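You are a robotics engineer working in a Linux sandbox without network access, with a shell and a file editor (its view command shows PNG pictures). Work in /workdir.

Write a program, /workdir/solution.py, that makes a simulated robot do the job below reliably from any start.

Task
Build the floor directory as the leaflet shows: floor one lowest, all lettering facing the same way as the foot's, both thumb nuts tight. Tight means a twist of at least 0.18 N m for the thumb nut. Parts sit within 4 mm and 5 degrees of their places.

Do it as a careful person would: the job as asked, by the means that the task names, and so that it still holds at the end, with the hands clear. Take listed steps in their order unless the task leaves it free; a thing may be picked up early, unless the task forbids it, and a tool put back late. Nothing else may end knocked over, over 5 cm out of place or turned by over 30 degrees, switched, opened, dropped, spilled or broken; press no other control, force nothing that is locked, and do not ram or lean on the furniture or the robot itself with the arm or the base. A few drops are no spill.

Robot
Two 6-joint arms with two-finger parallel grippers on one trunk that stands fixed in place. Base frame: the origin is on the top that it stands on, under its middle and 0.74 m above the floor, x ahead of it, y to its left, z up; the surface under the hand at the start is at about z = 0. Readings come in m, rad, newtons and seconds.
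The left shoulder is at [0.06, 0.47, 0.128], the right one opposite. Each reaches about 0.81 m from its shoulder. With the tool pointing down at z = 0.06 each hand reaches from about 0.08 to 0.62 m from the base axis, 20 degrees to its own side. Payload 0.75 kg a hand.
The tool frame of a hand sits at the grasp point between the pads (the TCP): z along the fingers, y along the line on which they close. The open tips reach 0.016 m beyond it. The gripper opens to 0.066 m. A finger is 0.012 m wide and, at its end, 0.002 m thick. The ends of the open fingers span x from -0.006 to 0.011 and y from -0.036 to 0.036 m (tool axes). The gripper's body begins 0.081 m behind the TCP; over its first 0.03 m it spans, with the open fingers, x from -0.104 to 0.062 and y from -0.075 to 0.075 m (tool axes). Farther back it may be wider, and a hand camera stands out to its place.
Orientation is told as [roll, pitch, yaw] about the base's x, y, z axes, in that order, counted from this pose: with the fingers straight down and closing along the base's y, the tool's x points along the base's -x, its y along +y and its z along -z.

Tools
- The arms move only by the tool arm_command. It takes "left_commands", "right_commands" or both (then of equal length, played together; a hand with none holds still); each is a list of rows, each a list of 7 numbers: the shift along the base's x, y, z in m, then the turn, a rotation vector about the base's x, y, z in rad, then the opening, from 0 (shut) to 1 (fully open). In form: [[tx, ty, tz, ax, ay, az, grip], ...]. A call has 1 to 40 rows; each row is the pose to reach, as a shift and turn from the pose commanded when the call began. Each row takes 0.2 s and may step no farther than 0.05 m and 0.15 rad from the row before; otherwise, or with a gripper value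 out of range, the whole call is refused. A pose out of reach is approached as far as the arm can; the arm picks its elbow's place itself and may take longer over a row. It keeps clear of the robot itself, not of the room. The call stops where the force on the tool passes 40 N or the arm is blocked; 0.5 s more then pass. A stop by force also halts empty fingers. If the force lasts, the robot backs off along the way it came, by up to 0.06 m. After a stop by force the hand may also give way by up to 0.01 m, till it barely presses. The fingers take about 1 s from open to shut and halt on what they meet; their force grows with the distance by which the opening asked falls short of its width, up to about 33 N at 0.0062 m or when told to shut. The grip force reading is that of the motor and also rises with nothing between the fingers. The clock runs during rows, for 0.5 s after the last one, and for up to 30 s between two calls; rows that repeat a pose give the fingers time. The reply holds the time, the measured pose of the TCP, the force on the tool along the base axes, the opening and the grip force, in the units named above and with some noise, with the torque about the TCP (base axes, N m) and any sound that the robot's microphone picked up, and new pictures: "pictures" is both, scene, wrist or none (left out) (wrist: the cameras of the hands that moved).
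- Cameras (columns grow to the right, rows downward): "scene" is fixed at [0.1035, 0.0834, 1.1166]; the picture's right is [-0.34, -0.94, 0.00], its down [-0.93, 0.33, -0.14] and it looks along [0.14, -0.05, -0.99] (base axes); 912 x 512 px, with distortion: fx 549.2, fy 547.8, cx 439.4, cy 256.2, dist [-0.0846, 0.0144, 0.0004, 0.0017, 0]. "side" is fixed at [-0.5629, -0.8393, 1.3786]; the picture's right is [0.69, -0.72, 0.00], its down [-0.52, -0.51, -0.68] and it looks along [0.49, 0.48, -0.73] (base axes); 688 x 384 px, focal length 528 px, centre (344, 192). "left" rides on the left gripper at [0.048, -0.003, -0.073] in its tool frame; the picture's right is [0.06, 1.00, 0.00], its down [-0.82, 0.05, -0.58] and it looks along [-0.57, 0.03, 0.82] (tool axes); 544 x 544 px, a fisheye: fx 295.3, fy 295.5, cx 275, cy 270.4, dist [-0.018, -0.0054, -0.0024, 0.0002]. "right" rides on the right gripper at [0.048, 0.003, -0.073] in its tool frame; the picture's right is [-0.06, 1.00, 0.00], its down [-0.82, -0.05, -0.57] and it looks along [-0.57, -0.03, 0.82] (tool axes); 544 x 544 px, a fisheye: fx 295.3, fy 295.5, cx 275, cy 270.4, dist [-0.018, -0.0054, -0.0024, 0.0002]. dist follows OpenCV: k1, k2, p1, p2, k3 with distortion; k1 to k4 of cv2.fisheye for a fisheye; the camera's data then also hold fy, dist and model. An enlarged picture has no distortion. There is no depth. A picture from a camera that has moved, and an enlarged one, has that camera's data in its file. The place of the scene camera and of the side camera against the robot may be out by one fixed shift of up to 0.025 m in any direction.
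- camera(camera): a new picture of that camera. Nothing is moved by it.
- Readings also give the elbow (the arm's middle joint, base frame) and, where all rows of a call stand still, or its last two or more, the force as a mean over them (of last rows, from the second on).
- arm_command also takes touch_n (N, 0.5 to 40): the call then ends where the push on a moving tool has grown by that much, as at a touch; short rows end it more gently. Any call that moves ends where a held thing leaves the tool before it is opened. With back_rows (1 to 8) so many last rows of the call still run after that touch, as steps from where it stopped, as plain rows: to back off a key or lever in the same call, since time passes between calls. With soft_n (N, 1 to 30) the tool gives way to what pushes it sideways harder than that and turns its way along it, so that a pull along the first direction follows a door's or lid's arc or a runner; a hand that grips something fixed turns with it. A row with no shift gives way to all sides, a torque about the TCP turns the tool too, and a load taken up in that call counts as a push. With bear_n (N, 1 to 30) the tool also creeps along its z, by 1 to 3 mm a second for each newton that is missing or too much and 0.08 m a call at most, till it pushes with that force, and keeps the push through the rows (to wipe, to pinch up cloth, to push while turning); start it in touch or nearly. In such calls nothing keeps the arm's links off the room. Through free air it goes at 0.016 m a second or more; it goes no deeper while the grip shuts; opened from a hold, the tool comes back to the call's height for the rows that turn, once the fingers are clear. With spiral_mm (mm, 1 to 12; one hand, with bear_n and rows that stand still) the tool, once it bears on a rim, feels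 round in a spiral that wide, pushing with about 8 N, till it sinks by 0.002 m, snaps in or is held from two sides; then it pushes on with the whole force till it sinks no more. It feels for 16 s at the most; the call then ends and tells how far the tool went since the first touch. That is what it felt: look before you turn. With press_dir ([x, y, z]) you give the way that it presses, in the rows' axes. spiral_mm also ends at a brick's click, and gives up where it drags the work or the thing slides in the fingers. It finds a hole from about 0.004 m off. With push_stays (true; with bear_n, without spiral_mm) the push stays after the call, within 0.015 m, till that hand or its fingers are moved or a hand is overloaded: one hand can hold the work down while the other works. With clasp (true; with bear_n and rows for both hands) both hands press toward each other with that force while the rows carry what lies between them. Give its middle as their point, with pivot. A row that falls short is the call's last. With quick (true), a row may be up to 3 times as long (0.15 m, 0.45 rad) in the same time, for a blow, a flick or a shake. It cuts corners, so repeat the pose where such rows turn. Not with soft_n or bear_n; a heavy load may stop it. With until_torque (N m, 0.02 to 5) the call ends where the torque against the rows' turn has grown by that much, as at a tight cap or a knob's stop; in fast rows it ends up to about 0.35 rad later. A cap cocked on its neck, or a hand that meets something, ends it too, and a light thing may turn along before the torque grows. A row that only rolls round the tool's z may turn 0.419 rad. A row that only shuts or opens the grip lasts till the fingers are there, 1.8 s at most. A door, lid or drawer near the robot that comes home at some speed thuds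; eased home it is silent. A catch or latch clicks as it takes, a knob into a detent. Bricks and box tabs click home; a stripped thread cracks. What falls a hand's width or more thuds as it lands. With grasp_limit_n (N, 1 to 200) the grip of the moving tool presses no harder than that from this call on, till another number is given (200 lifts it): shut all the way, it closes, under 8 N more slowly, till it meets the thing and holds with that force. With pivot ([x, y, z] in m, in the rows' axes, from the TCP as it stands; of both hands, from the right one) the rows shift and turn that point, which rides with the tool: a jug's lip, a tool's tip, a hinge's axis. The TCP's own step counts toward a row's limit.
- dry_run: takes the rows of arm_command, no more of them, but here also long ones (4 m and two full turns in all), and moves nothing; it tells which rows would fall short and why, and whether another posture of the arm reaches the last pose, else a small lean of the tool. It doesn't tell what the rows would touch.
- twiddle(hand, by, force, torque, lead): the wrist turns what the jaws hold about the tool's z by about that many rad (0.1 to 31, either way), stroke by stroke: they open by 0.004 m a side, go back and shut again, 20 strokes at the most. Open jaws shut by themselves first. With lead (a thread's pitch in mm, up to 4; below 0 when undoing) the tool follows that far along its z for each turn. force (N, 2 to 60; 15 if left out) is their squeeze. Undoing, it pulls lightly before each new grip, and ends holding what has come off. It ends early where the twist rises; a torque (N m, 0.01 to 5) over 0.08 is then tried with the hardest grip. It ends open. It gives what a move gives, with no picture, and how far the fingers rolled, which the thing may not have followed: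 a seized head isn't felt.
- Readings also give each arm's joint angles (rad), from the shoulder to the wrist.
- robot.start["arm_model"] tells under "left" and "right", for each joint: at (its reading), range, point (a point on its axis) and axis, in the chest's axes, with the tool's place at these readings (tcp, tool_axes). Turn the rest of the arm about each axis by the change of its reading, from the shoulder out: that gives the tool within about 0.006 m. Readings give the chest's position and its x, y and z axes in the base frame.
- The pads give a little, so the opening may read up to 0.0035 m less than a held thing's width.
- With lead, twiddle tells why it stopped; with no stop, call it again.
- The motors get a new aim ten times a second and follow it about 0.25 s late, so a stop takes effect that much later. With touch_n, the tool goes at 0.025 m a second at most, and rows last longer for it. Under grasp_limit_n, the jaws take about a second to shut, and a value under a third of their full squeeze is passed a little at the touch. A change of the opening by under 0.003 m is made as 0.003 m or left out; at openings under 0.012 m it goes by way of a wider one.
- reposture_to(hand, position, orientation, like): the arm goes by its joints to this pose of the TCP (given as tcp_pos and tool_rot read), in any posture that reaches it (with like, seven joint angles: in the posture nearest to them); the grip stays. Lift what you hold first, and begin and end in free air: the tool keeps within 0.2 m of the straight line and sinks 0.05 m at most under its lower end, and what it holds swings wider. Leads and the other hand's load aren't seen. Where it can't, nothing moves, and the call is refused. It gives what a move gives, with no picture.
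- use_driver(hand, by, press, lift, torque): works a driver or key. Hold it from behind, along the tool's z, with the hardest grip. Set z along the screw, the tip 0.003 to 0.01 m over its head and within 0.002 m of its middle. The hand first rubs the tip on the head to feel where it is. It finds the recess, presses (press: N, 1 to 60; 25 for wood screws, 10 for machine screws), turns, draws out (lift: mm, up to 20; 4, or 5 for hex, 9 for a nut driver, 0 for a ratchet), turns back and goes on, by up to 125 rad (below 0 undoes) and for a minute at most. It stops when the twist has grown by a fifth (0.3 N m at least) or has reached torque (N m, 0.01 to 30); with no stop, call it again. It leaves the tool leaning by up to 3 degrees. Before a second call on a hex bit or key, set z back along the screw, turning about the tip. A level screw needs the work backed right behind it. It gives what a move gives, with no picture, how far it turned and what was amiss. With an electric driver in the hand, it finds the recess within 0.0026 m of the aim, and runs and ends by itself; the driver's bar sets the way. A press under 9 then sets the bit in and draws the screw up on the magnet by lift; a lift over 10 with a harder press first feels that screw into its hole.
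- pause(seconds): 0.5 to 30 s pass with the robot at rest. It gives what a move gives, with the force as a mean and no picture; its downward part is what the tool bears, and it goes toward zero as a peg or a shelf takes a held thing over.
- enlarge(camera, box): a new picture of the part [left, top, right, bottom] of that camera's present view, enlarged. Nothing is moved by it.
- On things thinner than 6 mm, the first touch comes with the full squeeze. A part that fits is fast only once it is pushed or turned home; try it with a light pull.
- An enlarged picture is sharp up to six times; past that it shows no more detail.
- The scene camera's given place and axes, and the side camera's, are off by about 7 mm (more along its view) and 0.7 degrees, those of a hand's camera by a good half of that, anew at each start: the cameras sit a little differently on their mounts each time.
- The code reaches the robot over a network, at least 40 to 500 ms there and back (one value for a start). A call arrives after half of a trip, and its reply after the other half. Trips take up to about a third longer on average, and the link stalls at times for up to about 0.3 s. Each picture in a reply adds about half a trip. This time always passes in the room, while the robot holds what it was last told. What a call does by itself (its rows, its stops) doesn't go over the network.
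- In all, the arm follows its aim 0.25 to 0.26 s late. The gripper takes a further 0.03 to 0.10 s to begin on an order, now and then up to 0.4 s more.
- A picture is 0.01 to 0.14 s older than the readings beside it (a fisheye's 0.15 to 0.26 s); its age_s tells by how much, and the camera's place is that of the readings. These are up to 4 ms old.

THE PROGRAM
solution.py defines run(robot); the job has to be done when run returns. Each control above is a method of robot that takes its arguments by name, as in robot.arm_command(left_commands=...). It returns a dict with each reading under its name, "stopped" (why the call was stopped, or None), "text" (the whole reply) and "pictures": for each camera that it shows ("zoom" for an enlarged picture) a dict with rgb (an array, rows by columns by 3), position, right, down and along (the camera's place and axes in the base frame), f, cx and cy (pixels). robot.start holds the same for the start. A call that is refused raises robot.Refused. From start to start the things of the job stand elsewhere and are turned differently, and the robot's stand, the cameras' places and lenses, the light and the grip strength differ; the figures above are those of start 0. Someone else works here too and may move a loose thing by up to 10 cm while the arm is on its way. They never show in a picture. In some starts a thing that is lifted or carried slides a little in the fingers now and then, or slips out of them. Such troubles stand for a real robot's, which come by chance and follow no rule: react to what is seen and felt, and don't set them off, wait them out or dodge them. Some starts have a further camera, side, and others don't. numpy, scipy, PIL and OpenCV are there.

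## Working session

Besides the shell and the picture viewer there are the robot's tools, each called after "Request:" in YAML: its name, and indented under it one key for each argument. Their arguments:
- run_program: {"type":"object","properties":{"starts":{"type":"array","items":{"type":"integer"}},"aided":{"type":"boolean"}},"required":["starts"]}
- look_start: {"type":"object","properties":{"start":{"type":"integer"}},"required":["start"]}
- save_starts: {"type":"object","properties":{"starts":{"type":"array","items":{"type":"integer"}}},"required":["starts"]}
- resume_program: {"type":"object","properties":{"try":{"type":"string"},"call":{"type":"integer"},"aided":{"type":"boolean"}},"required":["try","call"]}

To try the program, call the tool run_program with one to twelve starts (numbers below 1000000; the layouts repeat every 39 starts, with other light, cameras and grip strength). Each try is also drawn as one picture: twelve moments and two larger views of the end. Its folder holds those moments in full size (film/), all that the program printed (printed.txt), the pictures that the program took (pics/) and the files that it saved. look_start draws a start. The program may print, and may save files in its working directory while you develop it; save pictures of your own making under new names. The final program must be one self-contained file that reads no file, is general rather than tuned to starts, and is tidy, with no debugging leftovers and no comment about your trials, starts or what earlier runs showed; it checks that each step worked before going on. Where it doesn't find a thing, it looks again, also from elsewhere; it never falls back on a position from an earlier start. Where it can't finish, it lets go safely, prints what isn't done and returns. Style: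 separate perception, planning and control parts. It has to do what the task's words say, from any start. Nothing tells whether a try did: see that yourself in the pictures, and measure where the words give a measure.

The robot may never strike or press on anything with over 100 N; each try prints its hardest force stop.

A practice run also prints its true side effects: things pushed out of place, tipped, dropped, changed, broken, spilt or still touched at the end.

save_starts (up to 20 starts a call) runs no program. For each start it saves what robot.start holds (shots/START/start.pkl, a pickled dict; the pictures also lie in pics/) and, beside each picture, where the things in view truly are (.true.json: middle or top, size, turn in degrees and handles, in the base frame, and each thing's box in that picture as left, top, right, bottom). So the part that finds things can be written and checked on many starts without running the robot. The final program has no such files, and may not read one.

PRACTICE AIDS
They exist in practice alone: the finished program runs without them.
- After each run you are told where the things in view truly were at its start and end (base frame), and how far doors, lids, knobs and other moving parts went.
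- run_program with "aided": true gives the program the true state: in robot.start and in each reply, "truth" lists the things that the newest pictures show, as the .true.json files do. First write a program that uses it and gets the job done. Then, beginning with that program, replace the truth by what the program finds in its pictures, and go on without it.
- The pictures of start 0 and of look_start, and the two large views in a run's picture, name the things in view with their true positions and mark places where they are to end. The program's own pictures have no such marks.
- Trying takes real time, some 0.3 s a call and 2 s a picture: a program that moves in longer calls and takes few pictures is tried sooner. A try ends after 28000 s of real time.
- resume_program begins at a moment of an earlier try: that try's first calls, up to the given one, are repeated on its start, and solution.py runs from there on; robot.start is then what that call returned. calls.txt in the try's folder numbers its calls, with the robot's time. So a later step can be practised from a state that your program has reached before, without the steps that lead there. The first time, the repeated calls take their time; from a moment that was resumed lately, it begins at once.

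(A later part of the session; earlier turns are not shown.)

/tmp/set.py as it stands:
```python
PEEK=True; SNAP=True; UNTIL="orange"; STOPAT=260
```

View /workdir/runs/022_start111/film.png

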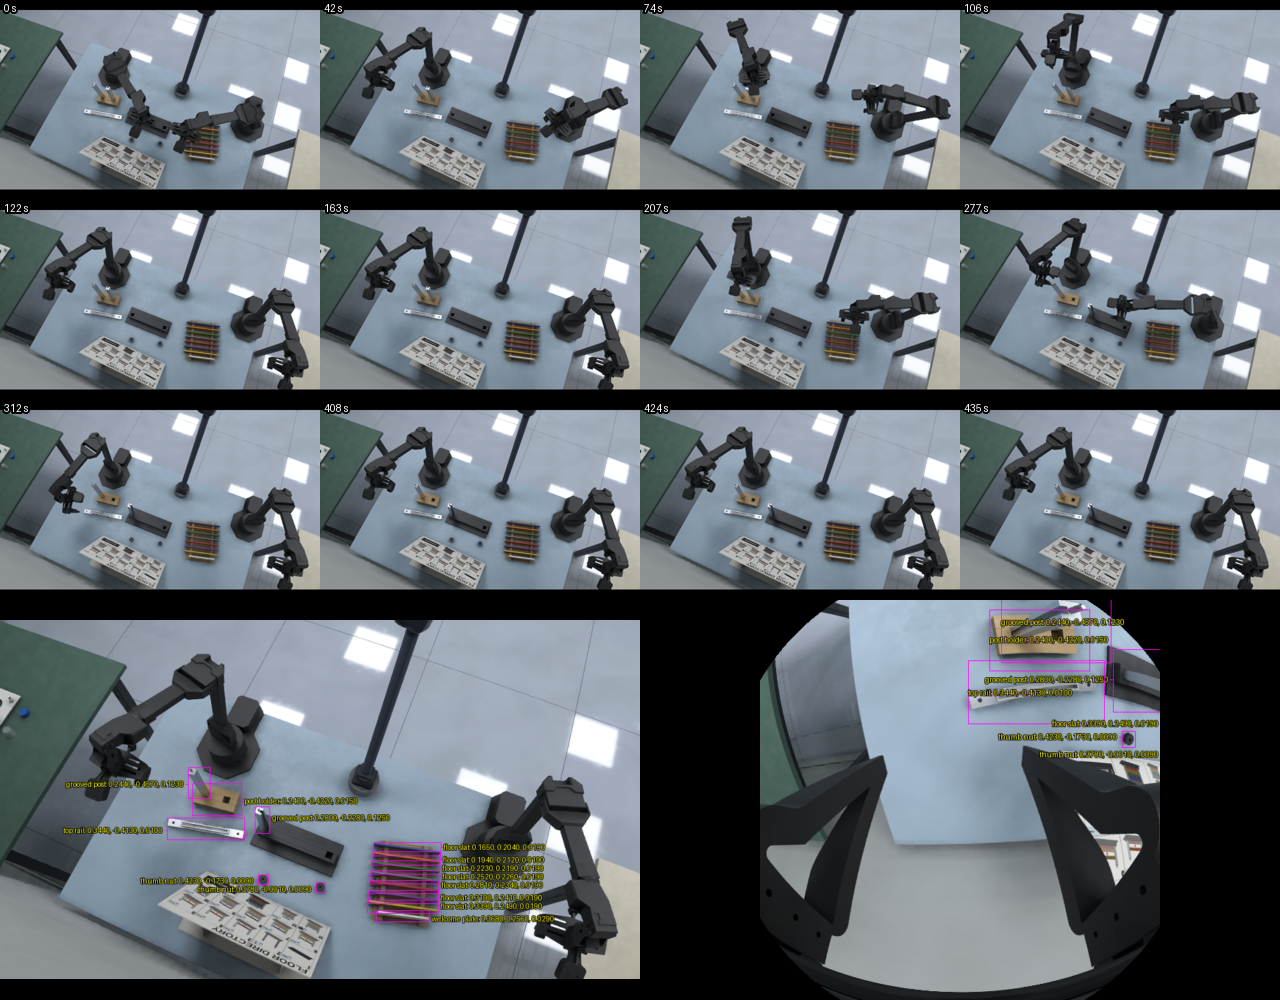

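```bash
cd /workdir && ls src dev && wc -l src/* && cat build.sh b.sh && cat src/k_control.py
```

```text
dev:
base.py
ck.py
dims.py
ed.py
f1.py
f2.py
f3.py
f4.py
f5.py
fv.py
hooks.py
lay.py
m1.py
m2.py
m3.py
m4.py
m5.py
m6.py
m7.py
m8.py
p1.py
plot.py
r1.py
r2.py
r3.py
r4.py
s1.py
s2.py
s3.py
s4.py
sc.py
sc2.py
t1.py
view.py

src:
a_head.py
b_arm.py
c_fit.py
d_parts.py
e_search.py
f_belief.py
g_survey.py
h_room.py
i_grasp.py
j_mate.py
k_control.py
l_crew.py
m_fitter.py
n_job.py
   139 src/a_head.py
    56 src/b_arm.py
   252 src/c_fit.py
   157 src/d_parts.py
   129 src/e_search.py
   295 src/f_belief.py
   255 src/g_survey.py
   187 src/h_room.py
   254 src/i_grasp.py
   180 src/j_mate.py
   123 src/k_control.py
   227 src/l_crew.py
   317 src/m_fitter.py
   124 src/n_job.py
  2695 total
#!/bin/bash
# build.sh [extra files]: solution.py = src + extras
cat src/*.py "$@" > solution.py && python3 -m py_compile solution.py
#!/bin/bash
# b.sh 'python settings': development build with hooks
echo "$1" > /tmp/set.py; ./build.sh dev/hooks.py /tmp/set.py
# ======================================================================================================
# Control
# ======================================================================================================

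class Stopped(Trouble):
    """The robot ended a move early."""


class Arm:
    """Moves one arm along true joint angles. The commands lead each joint by its sag and its friction,
    which depend on the side toward which it last moved and are learnt from where it comes to rest."""

    PLAY = np.array([2, 4, 4, 2, 3, 3]) * 0.001

    def __init__(self, robot, world, hand):
        self.robot, self.world, self.hand = robot, world, hand
        self.limb, self.tool = world.limbs[hand], world.tools[hand]
        self.aim, self.aim_known, self.opening = read_pose(robot.start, hand), False, OPENING
        self.side, self.bias, self.reply = np.zeros(6), np.zeros((2, 6)), robot.start

    def call(self, control, **arguments):
        self.reply = getattr(self.robot, control)(**arguments)
        self.world.note(self.reply)
        if self.reply["stopped"] or control == "twiddle":
            self.aim, self.aim_known = read_pose(self.reply, self.hand), False
        return self.reply

    def regain_aim(self):
        """In free air: make the commanded pose known again."""
        if not self.aim_known:
            aim = tool_at(self.hand, self.limb.read + self.lead(self.limb.joints))
            angles = Rotation.from_matrix(aim[:3, :3] @ DOWN).as_euler("xyz")
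            try:
                self.aim, self.aim_known, before = aim, True, self.aim
                self.call("reposture_to", hand=self.hand, position=aim[:3, 3].tolist(), orientation=angles.tolist())
            except self.robot.Refused:
                self.aim, self.aim_known = before, False

    def lead(self, q):
        tool, points, _ = arm_chain(self.hand, q)
        lever = norm((tool[:3, 3] - 0.1 * tool[:3, 2] - points[1])[:2])
        back = np.array([-3, -10 - 60 * lever, -15, -2.5, -4, -4]) * 0.001 + self.bias[0]
        forth = np.array([3, 0, -1, 2.5, 4, 4]) * 0.001 + self.bias[1]
        return back + (forth - back) * (self.side + 1) / 2

    def paced(self, path, pace):
        """The path's joint angles row by row, slower at both ends."""
        dense = np.vstack([path[:1]] + [np.linspace(a, b, 2 + int(norm(b - a) / 0.05))[1:] for a, b in zip(path, path[1:])])
        tools = [tool_at(self.hand, q) for q in dense]
        steps = np.array([difference(b, a) for a, b in zip(tools, tools[1:])])
        rows = np.maximum(np.linalg.norm(steps[:, :3], axis=1) / 0.04, np.linalg.norm(steps[:, 3:], axis=1) / 0.13)
        clock = np.r_[0, np.cumsum(rows / pace + 1e-9)]
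        ticks = np.cumsum(np.r_[0.5, np.ones(max(int(np.ceil(clock[-1] - 1)), 0)), 0.5])
        return np.array([np.interp(ticks * clock[-1] / ticks[-1], clock, joint) for joint in dense.T]).T

    def follow(self, path, pace=1.0, free=True, rest=2):
        """Move from the present joint angles along these. Only moves in free air teach the leads."""
        aims, last = [], self.limb.joints
        for q in self.paced([last] + list(path), pace):
            self.side, last = np.clip(self.side + (q - last) / self.PLAY, -1, 1), q
            aims.append(tool_at(self.hand, q - self.limb.offset + self.lead(q)))
        self.send(aims + aims[-1:] * rest)
        if free and rest:
            error = np.clip(last - self.limb.joints, -0.012, 0.012)
            self.bias = np.clip(self.bias + 0.6 * error * np.maximum(np.outer((-1, 1), self.side), 0), -0.03, 0.03)

    def send(self, aims, largest_turn=0.147, **options):
        rows = [self.aim]
        for aim in aims:
            last, step = rows[-1], difference(aim, rows[-1])
            count = 1 + int(max(norm(step[:3]) / 0.049, norm(step[3:]) / largest_turn))
            rows += [displaced(last, step * k / count) for k in range(1, count + 1)]
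        first = 1
        while first < len(rows):
            moves = [difference(aim, self.aim) for aim in rows[first:first + 40]]
            count = next((k for k, move in enumerate(moves) if norm(move[3:]) > 2.9), len(moves))
            first, self.aim = first + count, rows[first + count - 1]
            commands = [move.tolist() + [self.opening / OPENING] for move in moves[:count]]
            if self.call("arm_command", **{self.hand + "_commands": commands}, **options)["stopped"]:
                raise Stopped(self.reply["stopped"])

    def roll(self, angle, step, **options):
        """Turn the last joint alone, by this much a row."""
        count = int(np.ceil(abs(angle) / step))
        self.side[5] = np.clip(self.side[5] + angle / self.PLAY[5], -1, 1)
        self.send([self.aim @ frame(rot_z(angle * k / count)) for k in range(1, count + 1)], 0.41, **options)

    def twist(self):
        """The torque that opposes a forward roll."""
        return -float(read_pose(self.reply, self.hand)[:3, 2] @ self.reply[self.hand + "_wrist_torque"])

    def joints_at(self, tool):
        q = joints_for(self.hand, tool @ inverse(self.tool.local), self.limb.joints)
        if q is None or (q - self.limb.offset < JOINT_LOW).any() or (q - self.limb.offset > JOINT_HIGH).any():
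            raise NoWay(f"out of the {self.hand} arm's reach")
        return q

    def line(self, *tools, pace=0.5, free=True, rest=2):
        """Move the tool in straight lines through these true poses."""
        path = []
        for a, b in zip((self.tool.pose,) + tools, tools):
            count = 1 + int(norm(difference(b, a) * (1, 1, 1, 0.2, 0.2, 0.2)) / 0.01)
            path += [self.joints_at(between(a, b, k / count)) for k in range(1, count + 1)]
        self.follow(path, pace, free, rest)

    def miss(self, tool, points):
        """How far points that ride with the tool lie from where they would at this pose of it."""
        return apply(self.tool.pose, points) - apply(tool, points)

    def settle(self, tool, points, across=0.001, height=0.002, tries=4):
        """Move to a pose until points that ride with the tool are there, in plan and in height."""
        for _ in range(tries):
            self.line(tool)
            miss = self.miss(tool, points)
            if np.linalg.norm(miss[:, :2], axis=1).max() < across and np.abs(miss[:, 2]).max() < height:
                return True
        return False

    def grip(self, opening, force=200):
        self.opening = float(np.clip(opening, 0, OPENING))
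        self.send([self.aim], grasp_limit_n=force)
```

```bash
cd /workdir && cat src/h_room.py src/i_grasp.py
```

```text
# ======================================================================================================
# Planning: room for the arms
# ======================================================================================================

class Trouble(Exception):
    """A step did not work out."""


class NoWay(Trouble):
    """An arm can't get to where it should."""


class Lost(Trouble):
    """A thing is not where it was believed to be."""

    def __init__(self, thing):
        super().__init__(f"the {thing.name} is not where it should be")
        self.thing = thing


POSTURE_LOW = np.array([-2.6, -1.6, 0.42, -2.9, 0.22, -2.95])
POSTURE_HIGH = np.array([2.6, 1.1, 2.95, 2.9, 2.1, 2.95])
FIXTURES = [(shift(0, 0, 0.6), np.array([0.045, 0.045, 0.6])), (shift(0.8, 0, 0.5), np.array([0.05, 1, 0.5])),
            (shift(-0.3, 0, 0.5), np.array([0.05, 1, 0.5])), (shift(0, 0.9, 0.5), np.array([1, 0.05, 0.5])),
            (shift(0, -0.9, 0.5), np.array([1, 0.05, 0.5]))]
PLINTHS = [(shift(0.03, 0.47 * side, 0.04), np.array([0.1, 0.075, 0.04])) for side in (-1, 1)]


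def other_hand(hand):
    return HANDS[hand == "left"]


def posture(hand, tool):
    """Joint angles for a pose of the tool, away from the limits and singularities; else None."""
    q = joints_for(hand, tool)
    return q if q is not None and (q > POSTURE_LOW).all() and (q < POSTURE_HIGH).all() else None


def strain(q):
    """How near a posture is to full stretch, a straight wrist or a joint's limit."""
    limits = np.minimum(q - POSTURE_LOW, POSTURE_HIGH - q).min()
    return (0.45 / (q[2] - 0.197)) ** 4 + (0.35 / q[4]) ** 2 + 0.05 / (limits + 0.05) + 0.1 * q[3] ** 2


def bulk_balls(shape):
    """Balls that enclose a long thing, in its own frame."""
    balls = []
    for pose, half in shape.blocks:
        axis = int(half.argmax())
        radius = norm(np.delete(half, axis))
        for along in np.linspace(-1, 1, 1 + int(1.6 * half[axis] / radius)) * max(half[axis] - radius / 2, 0):
            balls.append(np.r_[apply(pose, along * np.eye(3)[axis]), radius])
    return np.array(balls)


def ball_gap(these, those):
    return (np.linalg.norm(these[:, None, :3] - those[:, :3], axis=-1) - these[:, 3:] - those[:, 3]).min()


class Room:
    """What one arm has to keep clear of. The fingers may come near the things in touching, and the table,
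    unless touching is None; the things in without are left out; so is the other arm if alone."""

    def __init__(self, world, hand, gap=None, touching=None, without=(), alone=False):
        self.hand, other, load = hand, other_hand(hand), world.load(hand)
        self.balls = hand_balls(world.limbs[hand].gap if gap is None else gap)
        self.touching = touching is not None
        if load and load not in without and not self.touching:
            self.balls = np.vstack([self.balls, moved_balls(load.local, bulk_balls(load.shape))])
        things = [t for t in world.things if t is not load and t not in without and not (alone and t is world.load(other))]
        blocks = [(t.pose @ pose, half, t in (touching or ())) for t in things for pose, half in t.shape.blocks]
        blocks += [(pose, half, False) for pose, half in FIXTURES + PLINTHS]
        backs = np.array([inverse(pose) for pose, _, _ in blocks])
        self.turns, self.shifts = backs[:, :3, :3].reshape(-1, 3).T, backs[:, :3, 3].ravel()
        self.halves = np.array([half for _, half, _ in blocks]).ravel()
        self.excused = np.zeros((len(self.balls) + 9, len(blocks)))
        self.excused[:FINGERS] = [near for _, _, near in blocks]
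        self.excused[-3:, -len(PLINTHS):] = 1
        self.others = None if alone else world.arm_balls(other)

    def apart(self, balls):
        outside = np.maximum(np.abs(balls[:, :3] @ self.turns + self.shifts) - self.halves, 0)
        return np.sqrt((outside ** 2).reshape(len(balls), -1, 3).sum(-1)) - balls[:, 3:]

    def spare(self, shape, pose):
        """The room round a thing that is held at this pose."""
        balls = moved_balls(pose, bulk_balls(shape))
        return min(self.apart(balls).min(), (balls[:, 2] - balls[:, 3]).min())

    def clearance(self, q):
        tool, points, _ = arm_chain(self.hand, q)
        links, hand = link_balls(points), moved_balls(tool, self.balls)
        balls = np.vstack([hand, links[:9]])
        apart = self.apart(balls) + self.excused
        low = balls[FINGERS * self.touching:]
        least = min(apart.min(), (low[:, 2] - low[:, 3]).min(), ball_gap(hand, links[7:]))
        return least if self.others is None else min(least, ball_gap(balls, self.others))

    def cost(self, tools, least):
        """The hardship of holding the tool at all these poses; infinite if one is out of reach or too tight."""
        postures = list(itertools.takewhile(lambda q: q is not None, (posture(self.hand, tool) for tool in tools)))
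        if len(postures) < len(tools) or np.abs(np.diff(postures, axis=0)).max(initial=0) > 1.5:
            return np.inf
        tightest = np.inf
        for q in postures:
            tightest = min(tightest, self.clearance(q))
            if tightest < least:
                return np.inf
        return max(strain(q) for q in postures) + (0.012 / (tightest + 0.002)) ** 2


class Route:
    """A way through joint space that keeps a margin, which shrinks near ends that lie in tight places."""

    MARGIN, LEVERS = 0.03, np.array([0.55, 0.55, 0.45, 0.3, 0.3, 0.15])

    def __init__(self, room, start, goal):
        self.room, self.start, self.goal = room, start, goal
        self.ends = [(q, room.clearance(q) - 0.004) for q in (start, goal)]

    def length(self, a, b):
        return np.linalg.norm((b - a) * self.LEVERS, axis=-1)

    def slack(self, q):
        return self.room.clearance(q) - min(self.MARGIN, *(near + 0.12 * self.length(q, end) for end, near in self.ends))

    def advance(self, a, b):
        """How far, as a share, the straight way from a to b is free."""
        length, done, safe = self.length(a, b) + 1e-9, 0.0, 0.0
        while True:
            slack = self.slack(a + (b - a) * min(done, 1))
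            if slack < 0:
                return safe
            if done >= 1:
                return 1.0
            safe, done = done, done + max(0.7 * slack, 0.008) / length

    def find(self):
        if self.advance(self.start, self.goal) == 1:
            return [self.start, self.goal]
        random = np.random.default_rng(0)
        trees = [([self.start], [None]), ([self.goal], [None])]
        for attempt in range(1200):
            width = np.array([0.4, 0.4, 0.4, 0.25, 0.25, 0.3]) * (0.6 + attempt / 400)
            target = self.start + (self.goal - self.start) * random.uniform() + width * random.normal(size=6)
            target = np.clip(target - (0, 0.2, 0, 0, 0, 0), POSTURE_LOW, POSTURE_HIGH)
            for nodes, parents in trees[::(-1) ** attempt]:
                nearest = int(self.length(np.array(nodes), target).argmin())
                share = self.advance(nodes[nearest], target)
                if share == 0:
                    break
                target = nodes[nearest] + share * (target - nodes[nearest])
                nodes.append(target)
                parents.append(nearest)
            if self.length(trees[0][0][-1], trees[1][0][-1]) < 1e-9:
                return self.shortened(self.branch(*trees[0])[::-1] + self.branch(*trees[1])[1:], random)
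        return None

    @staticmethod
    def branch(nodes, parents):
        numbers = [len(nodes) - 1]
        while parents[numbers[-1]] is not None:
            numbers.append(parents[numbers[-1]])
        return [nodes[number] for number in numbers]

    def shortened(self, path, random):
        for _ in range(40):
            if len(path) < 3:
                break
            i, j = sorted(random.choice(len(path) - 1, 2, replace=False))
            a, b = (path[k] + (path[k + 1] - path[k]) * random.uniform() for k in (i, j))
            if self.advance(a, b) == 1:
                path = path[:i + 1] + [a, b] + path[j + 1:]
        return path


def viewing_pose(hand, point, bearing, elevation, distance):
    """The tool's pose from which its camera sees a point above the fingertips."""
    rotation = rot_z(bearing) @ rot_y(elevation + 18 * DEG - np.pi / 2) @ DOWN
    ray = np.array([np.cos(elevation) * np.cos(bearing), np.cos(elevation) * np.sin(bearing), -np.sin(elevation)])
    return frame(rotation, point - distance * ray - rotation @ camera_mount(hand)[:3, 3])


def parking_pose(hand):
    return frame(DOWN, (0.34, 0.56 if hand == "left" else -0.56, 0.32))


# ======================================================================================================
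# Planning: grasps and changes of grasp
# ======================================================================================================

PAD = np.array([0.0035, 0.0, 0.012])
Grasp = collections.namedtuple("Grasp", "pose width cost")


def pinches(points, closing, approach, tilts, width, pad=PAD, cost=0.0):
    """Grasps at points of a thing that close along one of its axes, and come along another or tilted from it."""
    grasps = []
    for point, side, tilt in itertools.product(points, (1, -1), tilts):
        y, z = side * closing, turn(tilt * DEG * side * closing) @ approach
        rotation = np.c_[np.cross(y, z), y, z]
        grasps.append(Grasp(frame(rotation, point - rotation @ pad), width, cost + (tilt / 45) ** 2))
    return grasps


def board_grasps(half, height):
    places, tilts = np.array([-1, -0.6, -0.2, -0.1, 0, 0.1, 0.2, 0.6, 1]) * (half - 0.018), (-42, -30, -20, -12, 0, 12, 20, 30, 42)
    grasps = pinches(along_x(places, 0, height - 0.012), EY, -EZ, tilts, THICKNESS)
    for side in (-1, 1):
        grasps += pinches(along_x(places[::4], -side * 0.0023, height / 2), EZ, side * EY, (-20, 0, 20), height, cost=2)
    return grasps + pinches(along_x(places[::4], 0, 0.012), EY, EZ, (-30, 0, 30), THICKNESS, cost=2)


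def post_grasps():
    grasps, tilts = [], (-80, -60, -45, -30, -15, 0, 15, 30, 45, 60, 80)
    for closing, across, cost in ((EY, EX, 0), (EX, EY, 0.5)):
        grasps += pinches([(POST_LENGTH - 0.015) * EZ], closing, -EZ, tilts, 2 * POST_HALF, cost=cost)
        for side in (-1, 1):
            grasps += pinches([0.06 * EZ, 0.11 * EZ], closing, side * across, (-25, 0, 25), 2 * POST_HALF, cost=2)
    return grasps


def rail_grasps():
    places = np.array([-0.09, -0.06, -0.03, 0, 0.03, 0.06, 0.09])
    grasps = pinches(along_x(places, 0, 0.007), EY, -EZ, (-35, -20, 0, 20, 35), 0.026)
    grasps += pinches(along_x(places[::3], 0, 0.003), EY, EZ, (-25, 0, 25), 0.026, cost=2)
    for side in (-1, 1):
        grasps += pinches(along_x(places[1::2], 0, 0.01), EZ, side * EY, (-25, 0, 25), RAIL_HEIGHT, cost=2)
    return grasps


def nut_grasps():
    grasps, pad = [], np.array([0, 0, 0.012])
    for bearing in np.arange(0, np.pi, np.pi / 6):
        closing = rot_z(bearing) @ EY
        grasps += pinches([0.011 * EZ], closing, -EZ, (-15, -10, -5, 0, 5, 10, 15), 2 * NUT_RADIUS, pad)
        grasps += pinches([0.011 * EZ], closing, -EZ, (-45, -30, 30, 45), 2 * NUT_RADIUS)
        grasps += pinches([0.011 * EZ], closing, EZ, (0,), 2 * NUT_RADIUS, pad, cost=2)
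    return grasps


GRASPS = {SLAT: board_grasps(SLAT_HALF, SLAT_HEIGHT), PLATE: board_grasps(PLATE_HALF, PLATE_HEIGHT),
          POST: post_grasps(), RAIL: rail_grasps(), NUT: nut_grasps()}


def open_gap(width):
    """The opening with which the fingers go round a thing of this width."""
    return min(width + (0.012 if width < 0.01 else 0.018), OPENING)


def backed(tool, distance):
    return tool @ shift(z=-distance)


def crowding(grasps, others):
    """For each pair of grasps on one thing, the hardship of two hands holding it so; infinite where they clash."""
    these, those = (np.array([moved_balls(g.pose, hand_balls(open_gap(g.width))) for g in group]) for group in (grasps, others))
    gaps = np.array([(np.linalg.norm(those[:, :, None, :3] - balls[:, :3], axis=-1) - those[..., 3:] - balls[:, 3]).min((1, 2))
                     for balls in these])
    return np.where(gaps > 0.003, 2 + (0.06 / np.maximum(gaps, 0.003)) ** 1.5, np.inf)


@functools.lru_cache(maxsize=None)
def crowding_table(shape):
    return crowding(GRASPS[shape], GRASPS[shape])


def droop(shape, grasp):
    """The hardship of carrying a thing by a point far from its middle."""
    middle = shape.blocks[0][0][:3, 3]
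    return (norm((apply(grasp.pose, PAD) - middle)[:2]) / 0.1) ** 2


HOVER, LIFT = 0.06, 0.045


def picking_room(world, thing, hand, width):
    near = world.riders(thing.parent if thing.parent in world.things else thing)
    return Room(world, hand, open_gap(width), touching=near, alone=True)


def picking_cost(room, pose, grasp):
    tool = pose @ grasp.pose
    if tool[2, 2] > -0.15 or apply(tool, TIP)[2] < 0.0005:
        return np.inf
    return room.cost([tool, backed(tool, HOVER), raised(tool, LIFT)], 0.003)


def free_places(world, shape, rest):
    """For each spot on the table, the poses in which a shape could rest there clear of the other things."""
    balls = moved_balls(rest, bulk_balls(shape))
    for spot in itertools.product(np.arange(0.12, 0.53, 0.04), np.arange(-0.44, 0.45, 0.04)):
        poses = [flat_pose(*spot, yaw) for yaw in np.arange(0, 2 * np.pi, np.pi / 4)]
        points = np.array([apply(pose, balls[:, :3]) for pose in poses])
        gaps = np.min([footprint_gap(thing, points) - balls[:, 3] for thing in world.standing()], axis=(0, 2))
        yield [pose @ rest for pose, gap, inside in zip(poses, gaps, points[..., 0].min(1) > 0.08) if gap > 0.028 and inside]


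def resting_place(world, hand, held):
    """The pose in which a hand can most easily set its load down on the table; None if there is none."""
    thing = world.load(hand)
    room = picking_room(world, thing, hand, held.width)
    rests = [rest for rest in RESTS[thing.shape] + [np.eye(4)] if (rest @ held.pose)[2, 2] < -0.15]
    poses = [pose for rest in rests for poses in free_places(world, thing.shape, rest) for pose in poses]
    costs = [picking_cost(room, pose, held) for pose in poses]
    return poses[int(np.argmin(costs))] if min(costs, default=np.inf) < np.inf else None


class Transfer:
    """Plans how a thing gets into a hand that holds it fit for its mating: by picking it up, by handing it over,
    and by setting it down for a fresh grasp. The worth of a grasp is the hardship that is left from it on."""

    RELAY = 12.0

    def __init__(self, world, thing, mating):
        self.world, self.thing, self.mating, self.grasps = world, thing, mating, GRASPS[thing.shape]
        own = np.array([grasp.cost + droop(thing.shape, grasp) for grasp in self.grasps])
        self.final = {hand: own + [cost for cost, _ in mating.options(hand, self.grasps)] for hand in HANDS}
        self.worth = dict(self.final)
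        if thing.shape is NUT:
            upright = np.array([grasp.pose[2, 2] < -0.6 for grasp in self.grasps])
            relayed = np.where(upright, own + self.RELAY + min(costs.min() for costs in self.final.values()), np.inf)
            self.worth = {hand: np.minimum(self.worth[hand], relayed) for hand in HANDS}
        for _ in range(2):
            self.worth = {hand: np.minimum(self.worth[hand], own + (crowding_table(thing.shape) + self.worth[other_hand(hand)]).min(1))
                          for hand in HANDS}

    def pick(self, shunned=()):
        """The hand and the grasp with which to pick the thing up from where it rests."""
        best, best_cost, rooms = None, np.inf, functools.lru_cache(None)(functools.partial(picking_room, self.world, self.thing))
        for worth, hand, number in sorted((w, hand, n) for hand in HANDS for n, w in enumerate(self.worth[hand])):
            if worth >= best_cost:
                break
            grasp = self.grasps[number]
            cost = worth + picking_cost(rooms(hand, grasp.width), self.thing.pose, grasp)
            cost += 3 * sum(hand == h and grasp is g for h, g in shunned)
            if cost < best_cost:
                best, best_cost = (hand, grasp), cost
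        if best is None:
            raise Trouble(f"no way to pick up the {self.thing.name}")
        return best

    def change_cost(self, hand, held):
        """The hardship that is left if the thing first goes to another grasp."""
        costs = [(crowding([held], self.grasps)[0] + self.worth[other_hand(hand)]).min()]
        if self.thing.shape is NUT:
            costs.append(self.RELAY + min(final.min() for final in self.final.values()))
        return min(costs)

    def handover(self, giver, held):
        """The other hand's grasp and the pose in the air at which it takes the thing over; None if there is none."""
        taker, costs = other_hand(giver), crowding([held], self.grasps)[0] + self.worth[other_hand(giver)]
        rooms = {hand: Room(self.world, hand, OPENING, without=[self.thing], alone=True) for hand in HANDS}
        best, best_cost = None, np.inf
        for number in np.argsort(costs)[:12]:
            grasps = {giver: held, taker: self.grasps[number]}
            for pose, hardship in self.meeting_poses(grasps["left"].pose, grasps["right"].pose):
                if costs[number] + hardship < best_cost:
                    tools = {hand: pose @ grasps[hand].pose for hand in HANDS}
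                    cost = costs[number] + hardship
                    for hand in HANDS:
                        if cost < best_cost:
                            cost += rooms[hand].cost([tools[hand], backed(tools[hand], HOVER)], 0.02)
                    if cost < best_cost and self.arms_apart(tools) and rooms[giver].spare(self.thing.shape, pose) > 0.03:
                        best, best_cost = (self.grasps[number], pose), cost
        return best

    def arms_apart(self, tools):
        left, right = (self.world.arm_balls(hand, posture(hand, tools[hand]), 0.0) for hand in HANDS)
        hand = FINGERS + len(HAND_BALLS)
        return min(ball_gap(left[hand:], right), ball_gap(left, right[hand:])) > 0.03

    @staticmethod
    def meeting_poses(left, right):
        """Poses of the thing that bring two grasps between the arms, each with a hardship."""
        wrists = [apply(tool, (0, 0, -HAND_LENGTH)) for tool in (left, right)]
        middle = (left[:3, 3] + right[:3, 3]) / 2
        across, under = unit(wrists[0] - wrists[1]), middle - (wrists[0] + wrists[1]) / 2
        under = under - across * (under @ across)
        under = unit(under) if norm(under) > 0.01 else unit(np.cross(across, left[:3, 1]))
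        level = np.array([np.cross(under, across), across, -under])
        for x, y, z, pitch in itertools.product((0.2, 0.28, 0.36), (-0.08, 0, 0.08), (0.14, 0.22, 0.31), (0, -25, -50)):
            rotation = rot_y(pitch * DEG) @ level
            yield frame(rotation, np.array([x, y, z]) - rotation @ middle), 2 * z + (pitch / 50) ** 2

    def relay(self, hand, held):
        """A free spot on the table at which to set the thing down, so that a better grasp can be had."""
        rooms = {name: picking_room(self.world, self.thing, name, held.width) for name in HANDS}
        goals = sorted((cost, h, n) for h in HANDS for n, cost in enumerate(self.final[h]) if cost < np.inf)[:12]
        best, best_cost = None, np.inf
        for poses in filter(None, free_places(self.world, self.thing.shape, np.eye(4))):
            give, pose = min(((picking_cost(rooms[hand], pose, held), pose) for pose in poses), key=lambda item: item[0])
            for cost, taker, number in goals:
                for turned in poses[::2] if give + cost < best_cost else ():
                    total = give + cost + picking_cost(rooms[taker], turned, self.grasps[number])
                    if total < best_cost:
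                        best, best_cost = pose, total
        return best


# ======================================================================================================
# Planning: viewpoints
# ======================================================================================================

def viewpoint(world, eyes, hand, points, distance, wish, keep_off=()):
    """Joint angles from which a hand's camera shows the points; wish(ray) is the hardship of looking along a ray.
    The other arm needs room for the postures in keep_off. None if there is no such place."""
    room, centre, options = Room(world, hand, OPENING), points.mean(0), []
    room.others = np.vstack([room.others] + [world.arm_balls(other_hand(hand), q) for q in keep_off])
    for bearing, elevation, stretch in itertools.product(np.arange(-180, 180, 15), (5, 20, 35, 50, 65, 80), (0.8, 1, 1.3, 1.7)):
        tool = viewing_pose(hand, centre, bearing * DEG, elevation * DEG, stretch * distance)
        q = posture(hand, tool)
        if q is not None:
            ray = unit(centre - apply(tool, camera_mount(hand)[:3, 3]))
            way = np.abs(q - world.limbs[hand].joints).max()
            options.append((0.3 * strain(q) + 4 * np.log(stretch) ** 2 + wish(ray) + 0.3 * way, q))
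    best, best_cost = None, np.inf
    for cost, q in sorted(options, key=lambda option: option[0]):
        if cost >= best_cost:
            break
        if room.clearance(q) > 0.03:
            with world.supposing(hand, q):
                share = eyes.shown(hand, points).mean()
            if share > 0 and cost + 8 * (1 - share) < best_cost:
                best, best_cost = q, cost + 8 * (1 - share)
    return best


def looking(direction, weight=3.0, either_way=False):
    """A wish for the line of sight."""
    def wish(ray):
        along = ray @ unit(direction)
        return weight * (1 - (abs(along) if either_way else along))

    return wish


def dipping(degrees, weight=6.0):
    return lambda ray: weight * (np.arcsin(-ray[2]) - degrees * DEG) ** 2
```

```bash
cd /workdir && cat src/l_crew.py src/n_job.py
```

```text
# ======================================================================================================
# Control: skills of the two arms and their cameras
# ======================================================================================================

IN_FINGERS = spread((1.5, 0.2, 1.5), (2, 1.5, 0.7))
SLIDE = spread((2, 0.05, 2), (0.7, 1.5, 0.2))


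def corners_of(thing):
    return np.vstack([apply(thing.pose @ pose, half * BOX_CORNERS) for pose, half in thing.shape.blocks])


class Crew:
    """Travels, looks, picks up, hands over and lets go."""

    def __init__(self, robot):
        self.world = World(robot.start)
        self.eyes = Eyes(robot, self.world)
        self.survey = Survey(self.world, self.eyes)
        self.arms = {hand: Arm(robot, self.world, hand) for hand in HANDS}
        self.widths, self.view, self.tight = {}, None, set()

    def travel(self, hand, goal, opening=None, ask=True):
        """Move to joint angles by a free way; the other arm makes room if need be and ask allows it."""
        arm, world = self.arms[hand], self.world
        arm.regain_aim()
        gap = max(arm.limb.gap, opening or 0)
        for last_chance in (not ask, True):
            room = Room(world, hand, gap)
            crowded = room.clearance(goal) < min(0.04, Room(world, hand, gap, alone=True).clearance(goal) - 0.001)
            route = None if crowded and not last_chance else Route(room, arm.limb.joints, goal).find()
            if route or last_chance:
                break
            self.park(other_hand(hand), ask=False)
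        if not route:
            raise NoWay(f"no free way for the {hand} arm")
        arm.opening = arm.opening if opening is None else opening
        arm.follow(route[1:])

    def go(self, hand, tool, opening=None, ask=True):
        goal = posture(hand, tool)
        self.travel(hand, self.arms[hand].joints_at(tool) if goal is None else goal, opening, ask)

    def park(self, hand, ask=True):
        self.go(hand, parking_pose(hand), ask=ask)

    def watch(self, hand, points, distance, wish, keep_off=()):
        """Bring an empty hand's camera to where it shows the points; False if there is no such place."""
        joints = viewpoint(self.world, self.eyes, hand, points, distance, wish, keep_off)
        with contextlib.suppress(NoWay):
            if joints is not None:
                self.travel(hand, joints, OPENING, ask=False)
                return True
        return False

    def look(self, camera, things, points=None):
        """Take a picture and fit these things in turn; tells for each what Eyes.sight does."""
        self.view = self.eyes.picture(camera, points)
        return [self.eyes.sight(self.view, thing) for thing in things]

    def holder_of(self, thing):
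        return next((hand for hand in HANDS if self.world.load(hand) is thing), None)

    def held(self, hand):
        return Grasp(inverse(self.world.load(hand).local), self.widths[hand], 0.0)

    def grips(self, hand):
        """Whether the fingers stand as wide as what they should hold."""
        return -0.0045 < self.arms[hand].limb.gap - self.widths[hand] < 0.003

    def close_on(self, hand, thing, grasp, ask=True):
        """Approach a thing by sight and shut the fingers on it."""
        arm, support = self.arms[hand], thing.parent if thing.parent in self.world.things else None
        self.go(hand, backed(thing.pose @ grasp.pose, HOVER), open_gap(grasp.width), ask)
        for distance in (0.02, 0.0):
            view = self.eyes.picture(hand)
            if support:
                self.eyes.sight(view, support, loaded=True)
            if self.eyes.sight(view, thing) is False:
                raise Lost(thing)
            if support and support.shape is RACK and self.survey.slots_off(view, support)[1, 3]:
                raise Lost(support)
            arm.line(backed(thing.pose @ grasp.pose, distance), pace=0.4)
        arm.settle(thing.pose @ grasp.pose, [PAD], across=0.0015, height=0.002, tries=2)
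        arm.grip(0)
        if not grasp.width - 0.0045 < arm.limb.gap < grasp.width + 0.0015:
            self.let_go(hand, grasp.width)
            raise Lost(thing)
        # The fingers centre the thing and square it up; along their faces it stays where it was seen.
        slip = difference(inverse(arm.tool.pose) @ thing.pose @ grasp.pose, np.eye(4)) * (1, 0, 1, 0, 1, 0)
        thing.attach(arm.tool, small_move(slip) @ inverse(grasp.pose), IN_FINGERS, pivot=grasp.pose @ shift(*PAD))
        self.widths[hand] = grasp.width

    def let_go(self, hand, width, retreat=None):
        arm = self.arms[hand]
        arm.grip(open_gap(width))
        arm.line(backed(arm.tool.pose, 0.05) if retreat is None else retreat, rest=0)

    def pick(self, hand, thing, grasp):
        self.close_on(hand, thing, grasp)
        arm = self.arms[hand]
        arm.line(raised(arm.tool.pose, LIFT), pace=0.3)
        self.look(hand, [thing])

    def hand_over(self, giver, thing, grasp, pose):
        width = self.widths[giver]
        self.go(giver, pose @ inverse(thing.local))
        thing.loosen(SLIDE)
        self.close_on(other_hand(giver), thing, grasp, ask=False)
        self.let_go(giver, width)

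    def set_down(self, hand, thing, pose):
        arm = self.arms[hand]
        self.go(hand, raised(pose, LIFT) @ inverse(thing.local))
        thing.loosen(SLIDE)
        self.look(hand, [thing])
        arm.settle(raised(pose, 0.006) @ inverse(thing.local), [PAD], across=0.003, height=0.001, tries=2)
        arm.line(raised(pose, -0.001) @ inverse(thing.local), pace=0.15, free=False)
        thing.attach(None, pose, spread((2.5, 2.5, 0.4), (0.1, 0.1, 3)), pivot=frame(pose[:3, :3].T))
        self.let_go(hand, self.widths[hand])

    def bring(self, thing, mating):
        """Get a thing into a hand that can mate it; gives the hand and the variant of the mating."""
        transfer = Transfer(self.world, thing, mating)
        for _ in range(6):
            hand = self.holder_of(thing)
            if hand is None:
                hand, grasp = transfer.pick()
                self.pick(hand, thing, grasp)
            held = self.held(hand)
            cost, variant = mating.options(hand, [held])[0]
            if cost < np.inf and cost <= transfer.change_cost(hand, held) + 3:
                return hand, variant
            spot = transfer.relay(hand, held) if thing.shape is NUT and held.pose[2, 2] < -0.6 else None
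            meeting = transfer.handover(hand, held) if spot is None else None
            if spot is not None:
                self.set_down(hand, thing, spot)
            elif meeting:
                self.hand_over(hand, thing, *meeting)
            elif cost < np.inf:
                return hand, variant
            else:
                break
        raise Trouble(f"no fit grasp on the {thing.name}")


class Recovery:
    """After a trouble: frees the hands, and finds again whatever is no longer where it was."""

    SPOTS = [(x, y) for x in (0.15, 0.32, 0.5) for y in (-0.48, -0.24, 0, 0.24, 0.48)]

    def __init__(self, crew):
        self.crew, self.world, self.eyes, self.survey = crew, crew.world, crew.eyes, crew.survey

    def clear_up(self, doubted, places):
        """Doubted is a list of things that were missed; places(thing) tells where on the foot one may have landed."""
        for hand in HANDS:
            self.free(hand)
        self.survey.follow_moves(self.eyes.picture("scene"))
        self.park()
        missed = self.survey.follow_moves(self.eyes.picture("scene"))
        for thing in dict.fromkeys(missed + doubted + list(self.survey.astray)):
            if self.crew.holder_of(thing):
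                self.find_in_hand(thing)
            else:
                self.find(thing, places(thing))

    def park(self):
        for hand in HANDS:
            self.crew.park(hand)

    def free(self, hand):
        """Notice a load that is gone, and draw an empty hand back from whatever it is near."""
        arm = self.crew.arms[hand]
        arm.call("pause", seconds=1.0)
        if self.world.load(hand) and not self.crew.grips(hand):
            self.survey.lose(self.world.load(hand))
        if not self.world.load(hand):
            if arm.opening < arm.limb.gap - 0.002:
                arm.grip(open_gap(arm.limb.gap))
            if Room(self.world, hand).clearance(arm.limb.joints) < 0.005:
                with contextlib.suppress(NoWay):
                    arm.line(backed(arm.tool.pose, 0.04), rest=0)

    def find_in_hand(self, thing):
        view = self.eyes.picture(self.crew.holder_of(thing))
        swings = [thing.pivot @ frame(rot_y(angle * DEG)) @ inverse(thing.pivot) for angle in range(-90, 91, 10)]
        thing.loosen(Eyes.SLIPPED)
        thing.local = thing.local @ self.eyes.likeliest(view, thing, swings)
        self.eyes.sight(view, thing)

    def find(self, thing, places):
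        for view, reach in self.views(thing.pose[:3, 3]):
            if self.survey.spot(view, thing, places, reach) and self.examine(thing):
                return
        raise Trouble(f"the {thing.name} is nowhere to be seen")

    def views(self, origin):
        """Pictures of the table, first round a point, then ever farther off; each with how far from it to search."""
        yield self.eyes.picture("scene"), 0.25
        spots = sorted(self.SPOTS, key=lambda spot: norm(spot - origin[:2]))
        for number, spot in enumerate([origin[:2]] * 2 + spots):
            points = (*spot, 0) + BOX_CORNERS * (0.1, 0.1, 0)
            for hand in self.empty_hands(spot)[::-1 if number == 1 else 1]:
                if self.crew.watch(hand, points, 0.36, dipping(70)):
                    yield self.eyes.picture(hand), 0.25 if number < 2 else 2.0
                    break

    def empty_hands(self, spot):
        hands = [hand for hand in HANDS if not self.world.load(hand)]
        return sorted(hands, key=lambda hand: norm(SHOULDER[hand][:2] - spot[:2]))

    def examine(self, thing):
        """A close look at a thing that was found again; False if it isn't there after all."""
        points = corners_of(thing)
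        wish = looking(thing.pose[:3, 2] - 0.8 * EZ) if thing.shape is POST and not thing.parent else dipping(60)
        for hand in self.empty_hands(points.mean(0)):
            if self.crew.watch(hand, points + 0.001 * EZ, 0.24, wish):
                view = self.eyes.picture(hand, points)
                if self.eyes.sight(view, thing, loaded=True) is False:
                    return False
                if thing.shape in RESTS and not thing.parent:
                    self.survey.orient(view, thing)
                break
        return True


# ======================================================================================================
# The job
# ======================================================================================================

# Views of the table for the left hand, mirrored for the right: point, bearing, elevation and distance.
SURVEY_VIEWS = [((0.31, 0.03), -52, 63, 0.42), ((0.30, 0.27), -29, 69, 0.40), ((0.42, 0.30), -10, 60, 0.42),
                ((0.14, 0.14), -75, 65, 0.40), ((0.42, 0.05), -35, 55, 0.45), ((0.25, 0.42), 20, 80, 0.42)]


PARTS = ("first post", "second post") + FLOOR_COLOURS + ("rail", "first nut", "second nut", "plate")


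class Job:
    TRIES = 6

    def __init__(self, robot):
        self.robot, self.crew = robot, Crew(robot)
        self.world, self.recovery = self.crew.world, Recovery(self.crew)
        self.done, self.doubted, self.rounds = [], None, 0

    def steps(self):
        steps = [("cameras", self.find_cameras), ("survey", self.survey), ("inspection", self.inspect)]
        return steps + [(name, functools.partial(self.fit, name)) for name in PARTS] + [("last look", self.last_look)]

    def work(self):
        for name, step in self.steps():
            if name not in self.done:
                self.persist(step)
                self.done.append(name)

    def persist(self, step):
        """Do a step; after a trouble, clear up and do it again."""
        for tries_left in reversed(range(self.TRIES)):
            try:
                if self.doubted is not None:
                    self.recovery.clear_up(self.doubted, self.landings)
                    self.doubted = None
                return step()
            except (Trouble, self.robot.Refused) as error:
                self.doubted = (self.doubted or []) + ([error.thing] if isinstance(error, Lost) else [])
                if not tries_left:
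                    raise

    def find_cameras(self):
        crew = self.crew
        for hand, arm in crew.arms.items():
            arm.regain_aim()
            arm.follow([arm.limb.joints + (0, -0.25, 0, 0, 0.25, 0), posture(hand, parking_pose(hand))])
            for opening in (0.02, OPENING):
                arm.grip(opening)
                arm.send([arm.aim] * 2)
                crew.eyes.sight_fingers(crew.eyes.picture(hand))

    def survey(self):
        crew, aside = self.crew, 0.04 * np.sin(2.0 * self.rounds * np.array([1, 2, 0]))
        self.rounds += 1
        for first in range(0, len(SURVEY_VIEWS), 2):
            for hand, side in zip(HANDS, (1, -1)):
                for (x, y), bearing, elevation, distance in SURVEY_VIEWS[first:first + 2]:
                    tool = viewing_pose(hand, aside + (x, side * y, 0), side * bearing * DEG, elevation * DEG, distance)
                    with contextlib.suppress(NoWay):
                        crew.go(hand, tool, ask=False)
                    crew.survey.study(crew.eyes.picture(hand))
            crew.survey.study(crew.eyes.picture("scene"))
            if not crew.survey.missing():
                return
        raise Trouble("not found: " + ", ".join(crew.survey.missing()))

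    def inspect(self):
        """Close looks at the lettering and at the posts' grooves."""
        crew, world = self.crew, self.world
        for name, steepness, distance in (("foot", 0.9, 0.28), ("rack", 1.4, 0.3), ("holder", 2.0, 0.2)):
            thing = world.thing(name)
            points = corners_of(thing)
            points = (points[points[:, 2] > 0.1] if name == "holder" else points) + 0.001 * EZ
            hands = HANDS[::-1 if thing.pose[1, 3] < (-0.05 if name == "foot" else 0) else 1]
            hand = next((h for h in hands if crew.watch(h, points, distance, looking(thing.pose[:3, 1] - steepness * EZ))), None)
            view = crew.eyes.picture(hand or "scene", points)
            if not crew.eyes.sight(view, thing, loaded=True):
                raise Lost(thing)
            if name == "holder":
                crew.survey.find_grooves(view)
            else:
                for part in world.riders(thing):
                    crew.survey.orient(view, part)

    def mating(self, thing):
        """A part's mating and the fitter for it."""
        world, built = self.world, self.world.riders(self.world.thing("foot"))
        sides = [side for side in (-1, 1) if not any(
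            other.shape is thing.shape and other is not thing and other.local[0, 3] * side > 0 for other in built)]
        if thing.shape is NUT and thing in built:
            return NutMating(world, thing, [int(np.sign(thing.local[0, 3]))]), NutTightener
        if thing.shape is SLAT:
            return SlatMating(world, thing, FLOOR_COLOURS.index(thing.name)), SlatFitter
        if thing.shape in (POST, NUT):
            return (PostMating(world, thing, sides), PostFitter) if thing.shape is POST else (NutMating(world, thing, sides), NutFitter)
        return (RailMating(world, thing), RailFitter) if thing.shape is RAIL else (PlateMating(world, thing), PlateFitter)

    def landings(self, thing):
        """The places on the foot into which the part at hand may have fallen."""
        if thing.name != next((name for name in PARTS if name not in self.done), None) or "inspection" not in self.done:
            return []
        mating = self.mating(thing)[0]
        return list({round(place[0, 3], 2): place for place in map(mating.entered, mating.variants)}.values())

    def fit(self, name):
        thing = self.world.thing(name)
        if not thing.rides_on(self.world.thing("foot")) or thing.shape is NUT and thing not in self.crew.tight:
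            mating, fitter = self.mating(thing)
            fitter(self.crew, mating).work()

    def last_look(self):
        crew, foot = self.crew, self.world.thing("foot")
        self.recovery.park()
        points = np.vstack([corners_of(part) for part in self.world.riders(foot)]) + 0.001 * EZ
        for hand, side in zip(HANDS, (1, -1)):
            if crew.watch(hand, points, 0.33, looking(foot.pose[:3, 1] - (0, side, 0.4))):
                crew.look(hand, self.world.riders(foot))
                crew.park(hand)


def run(robot):
    Job(robot).work()
```

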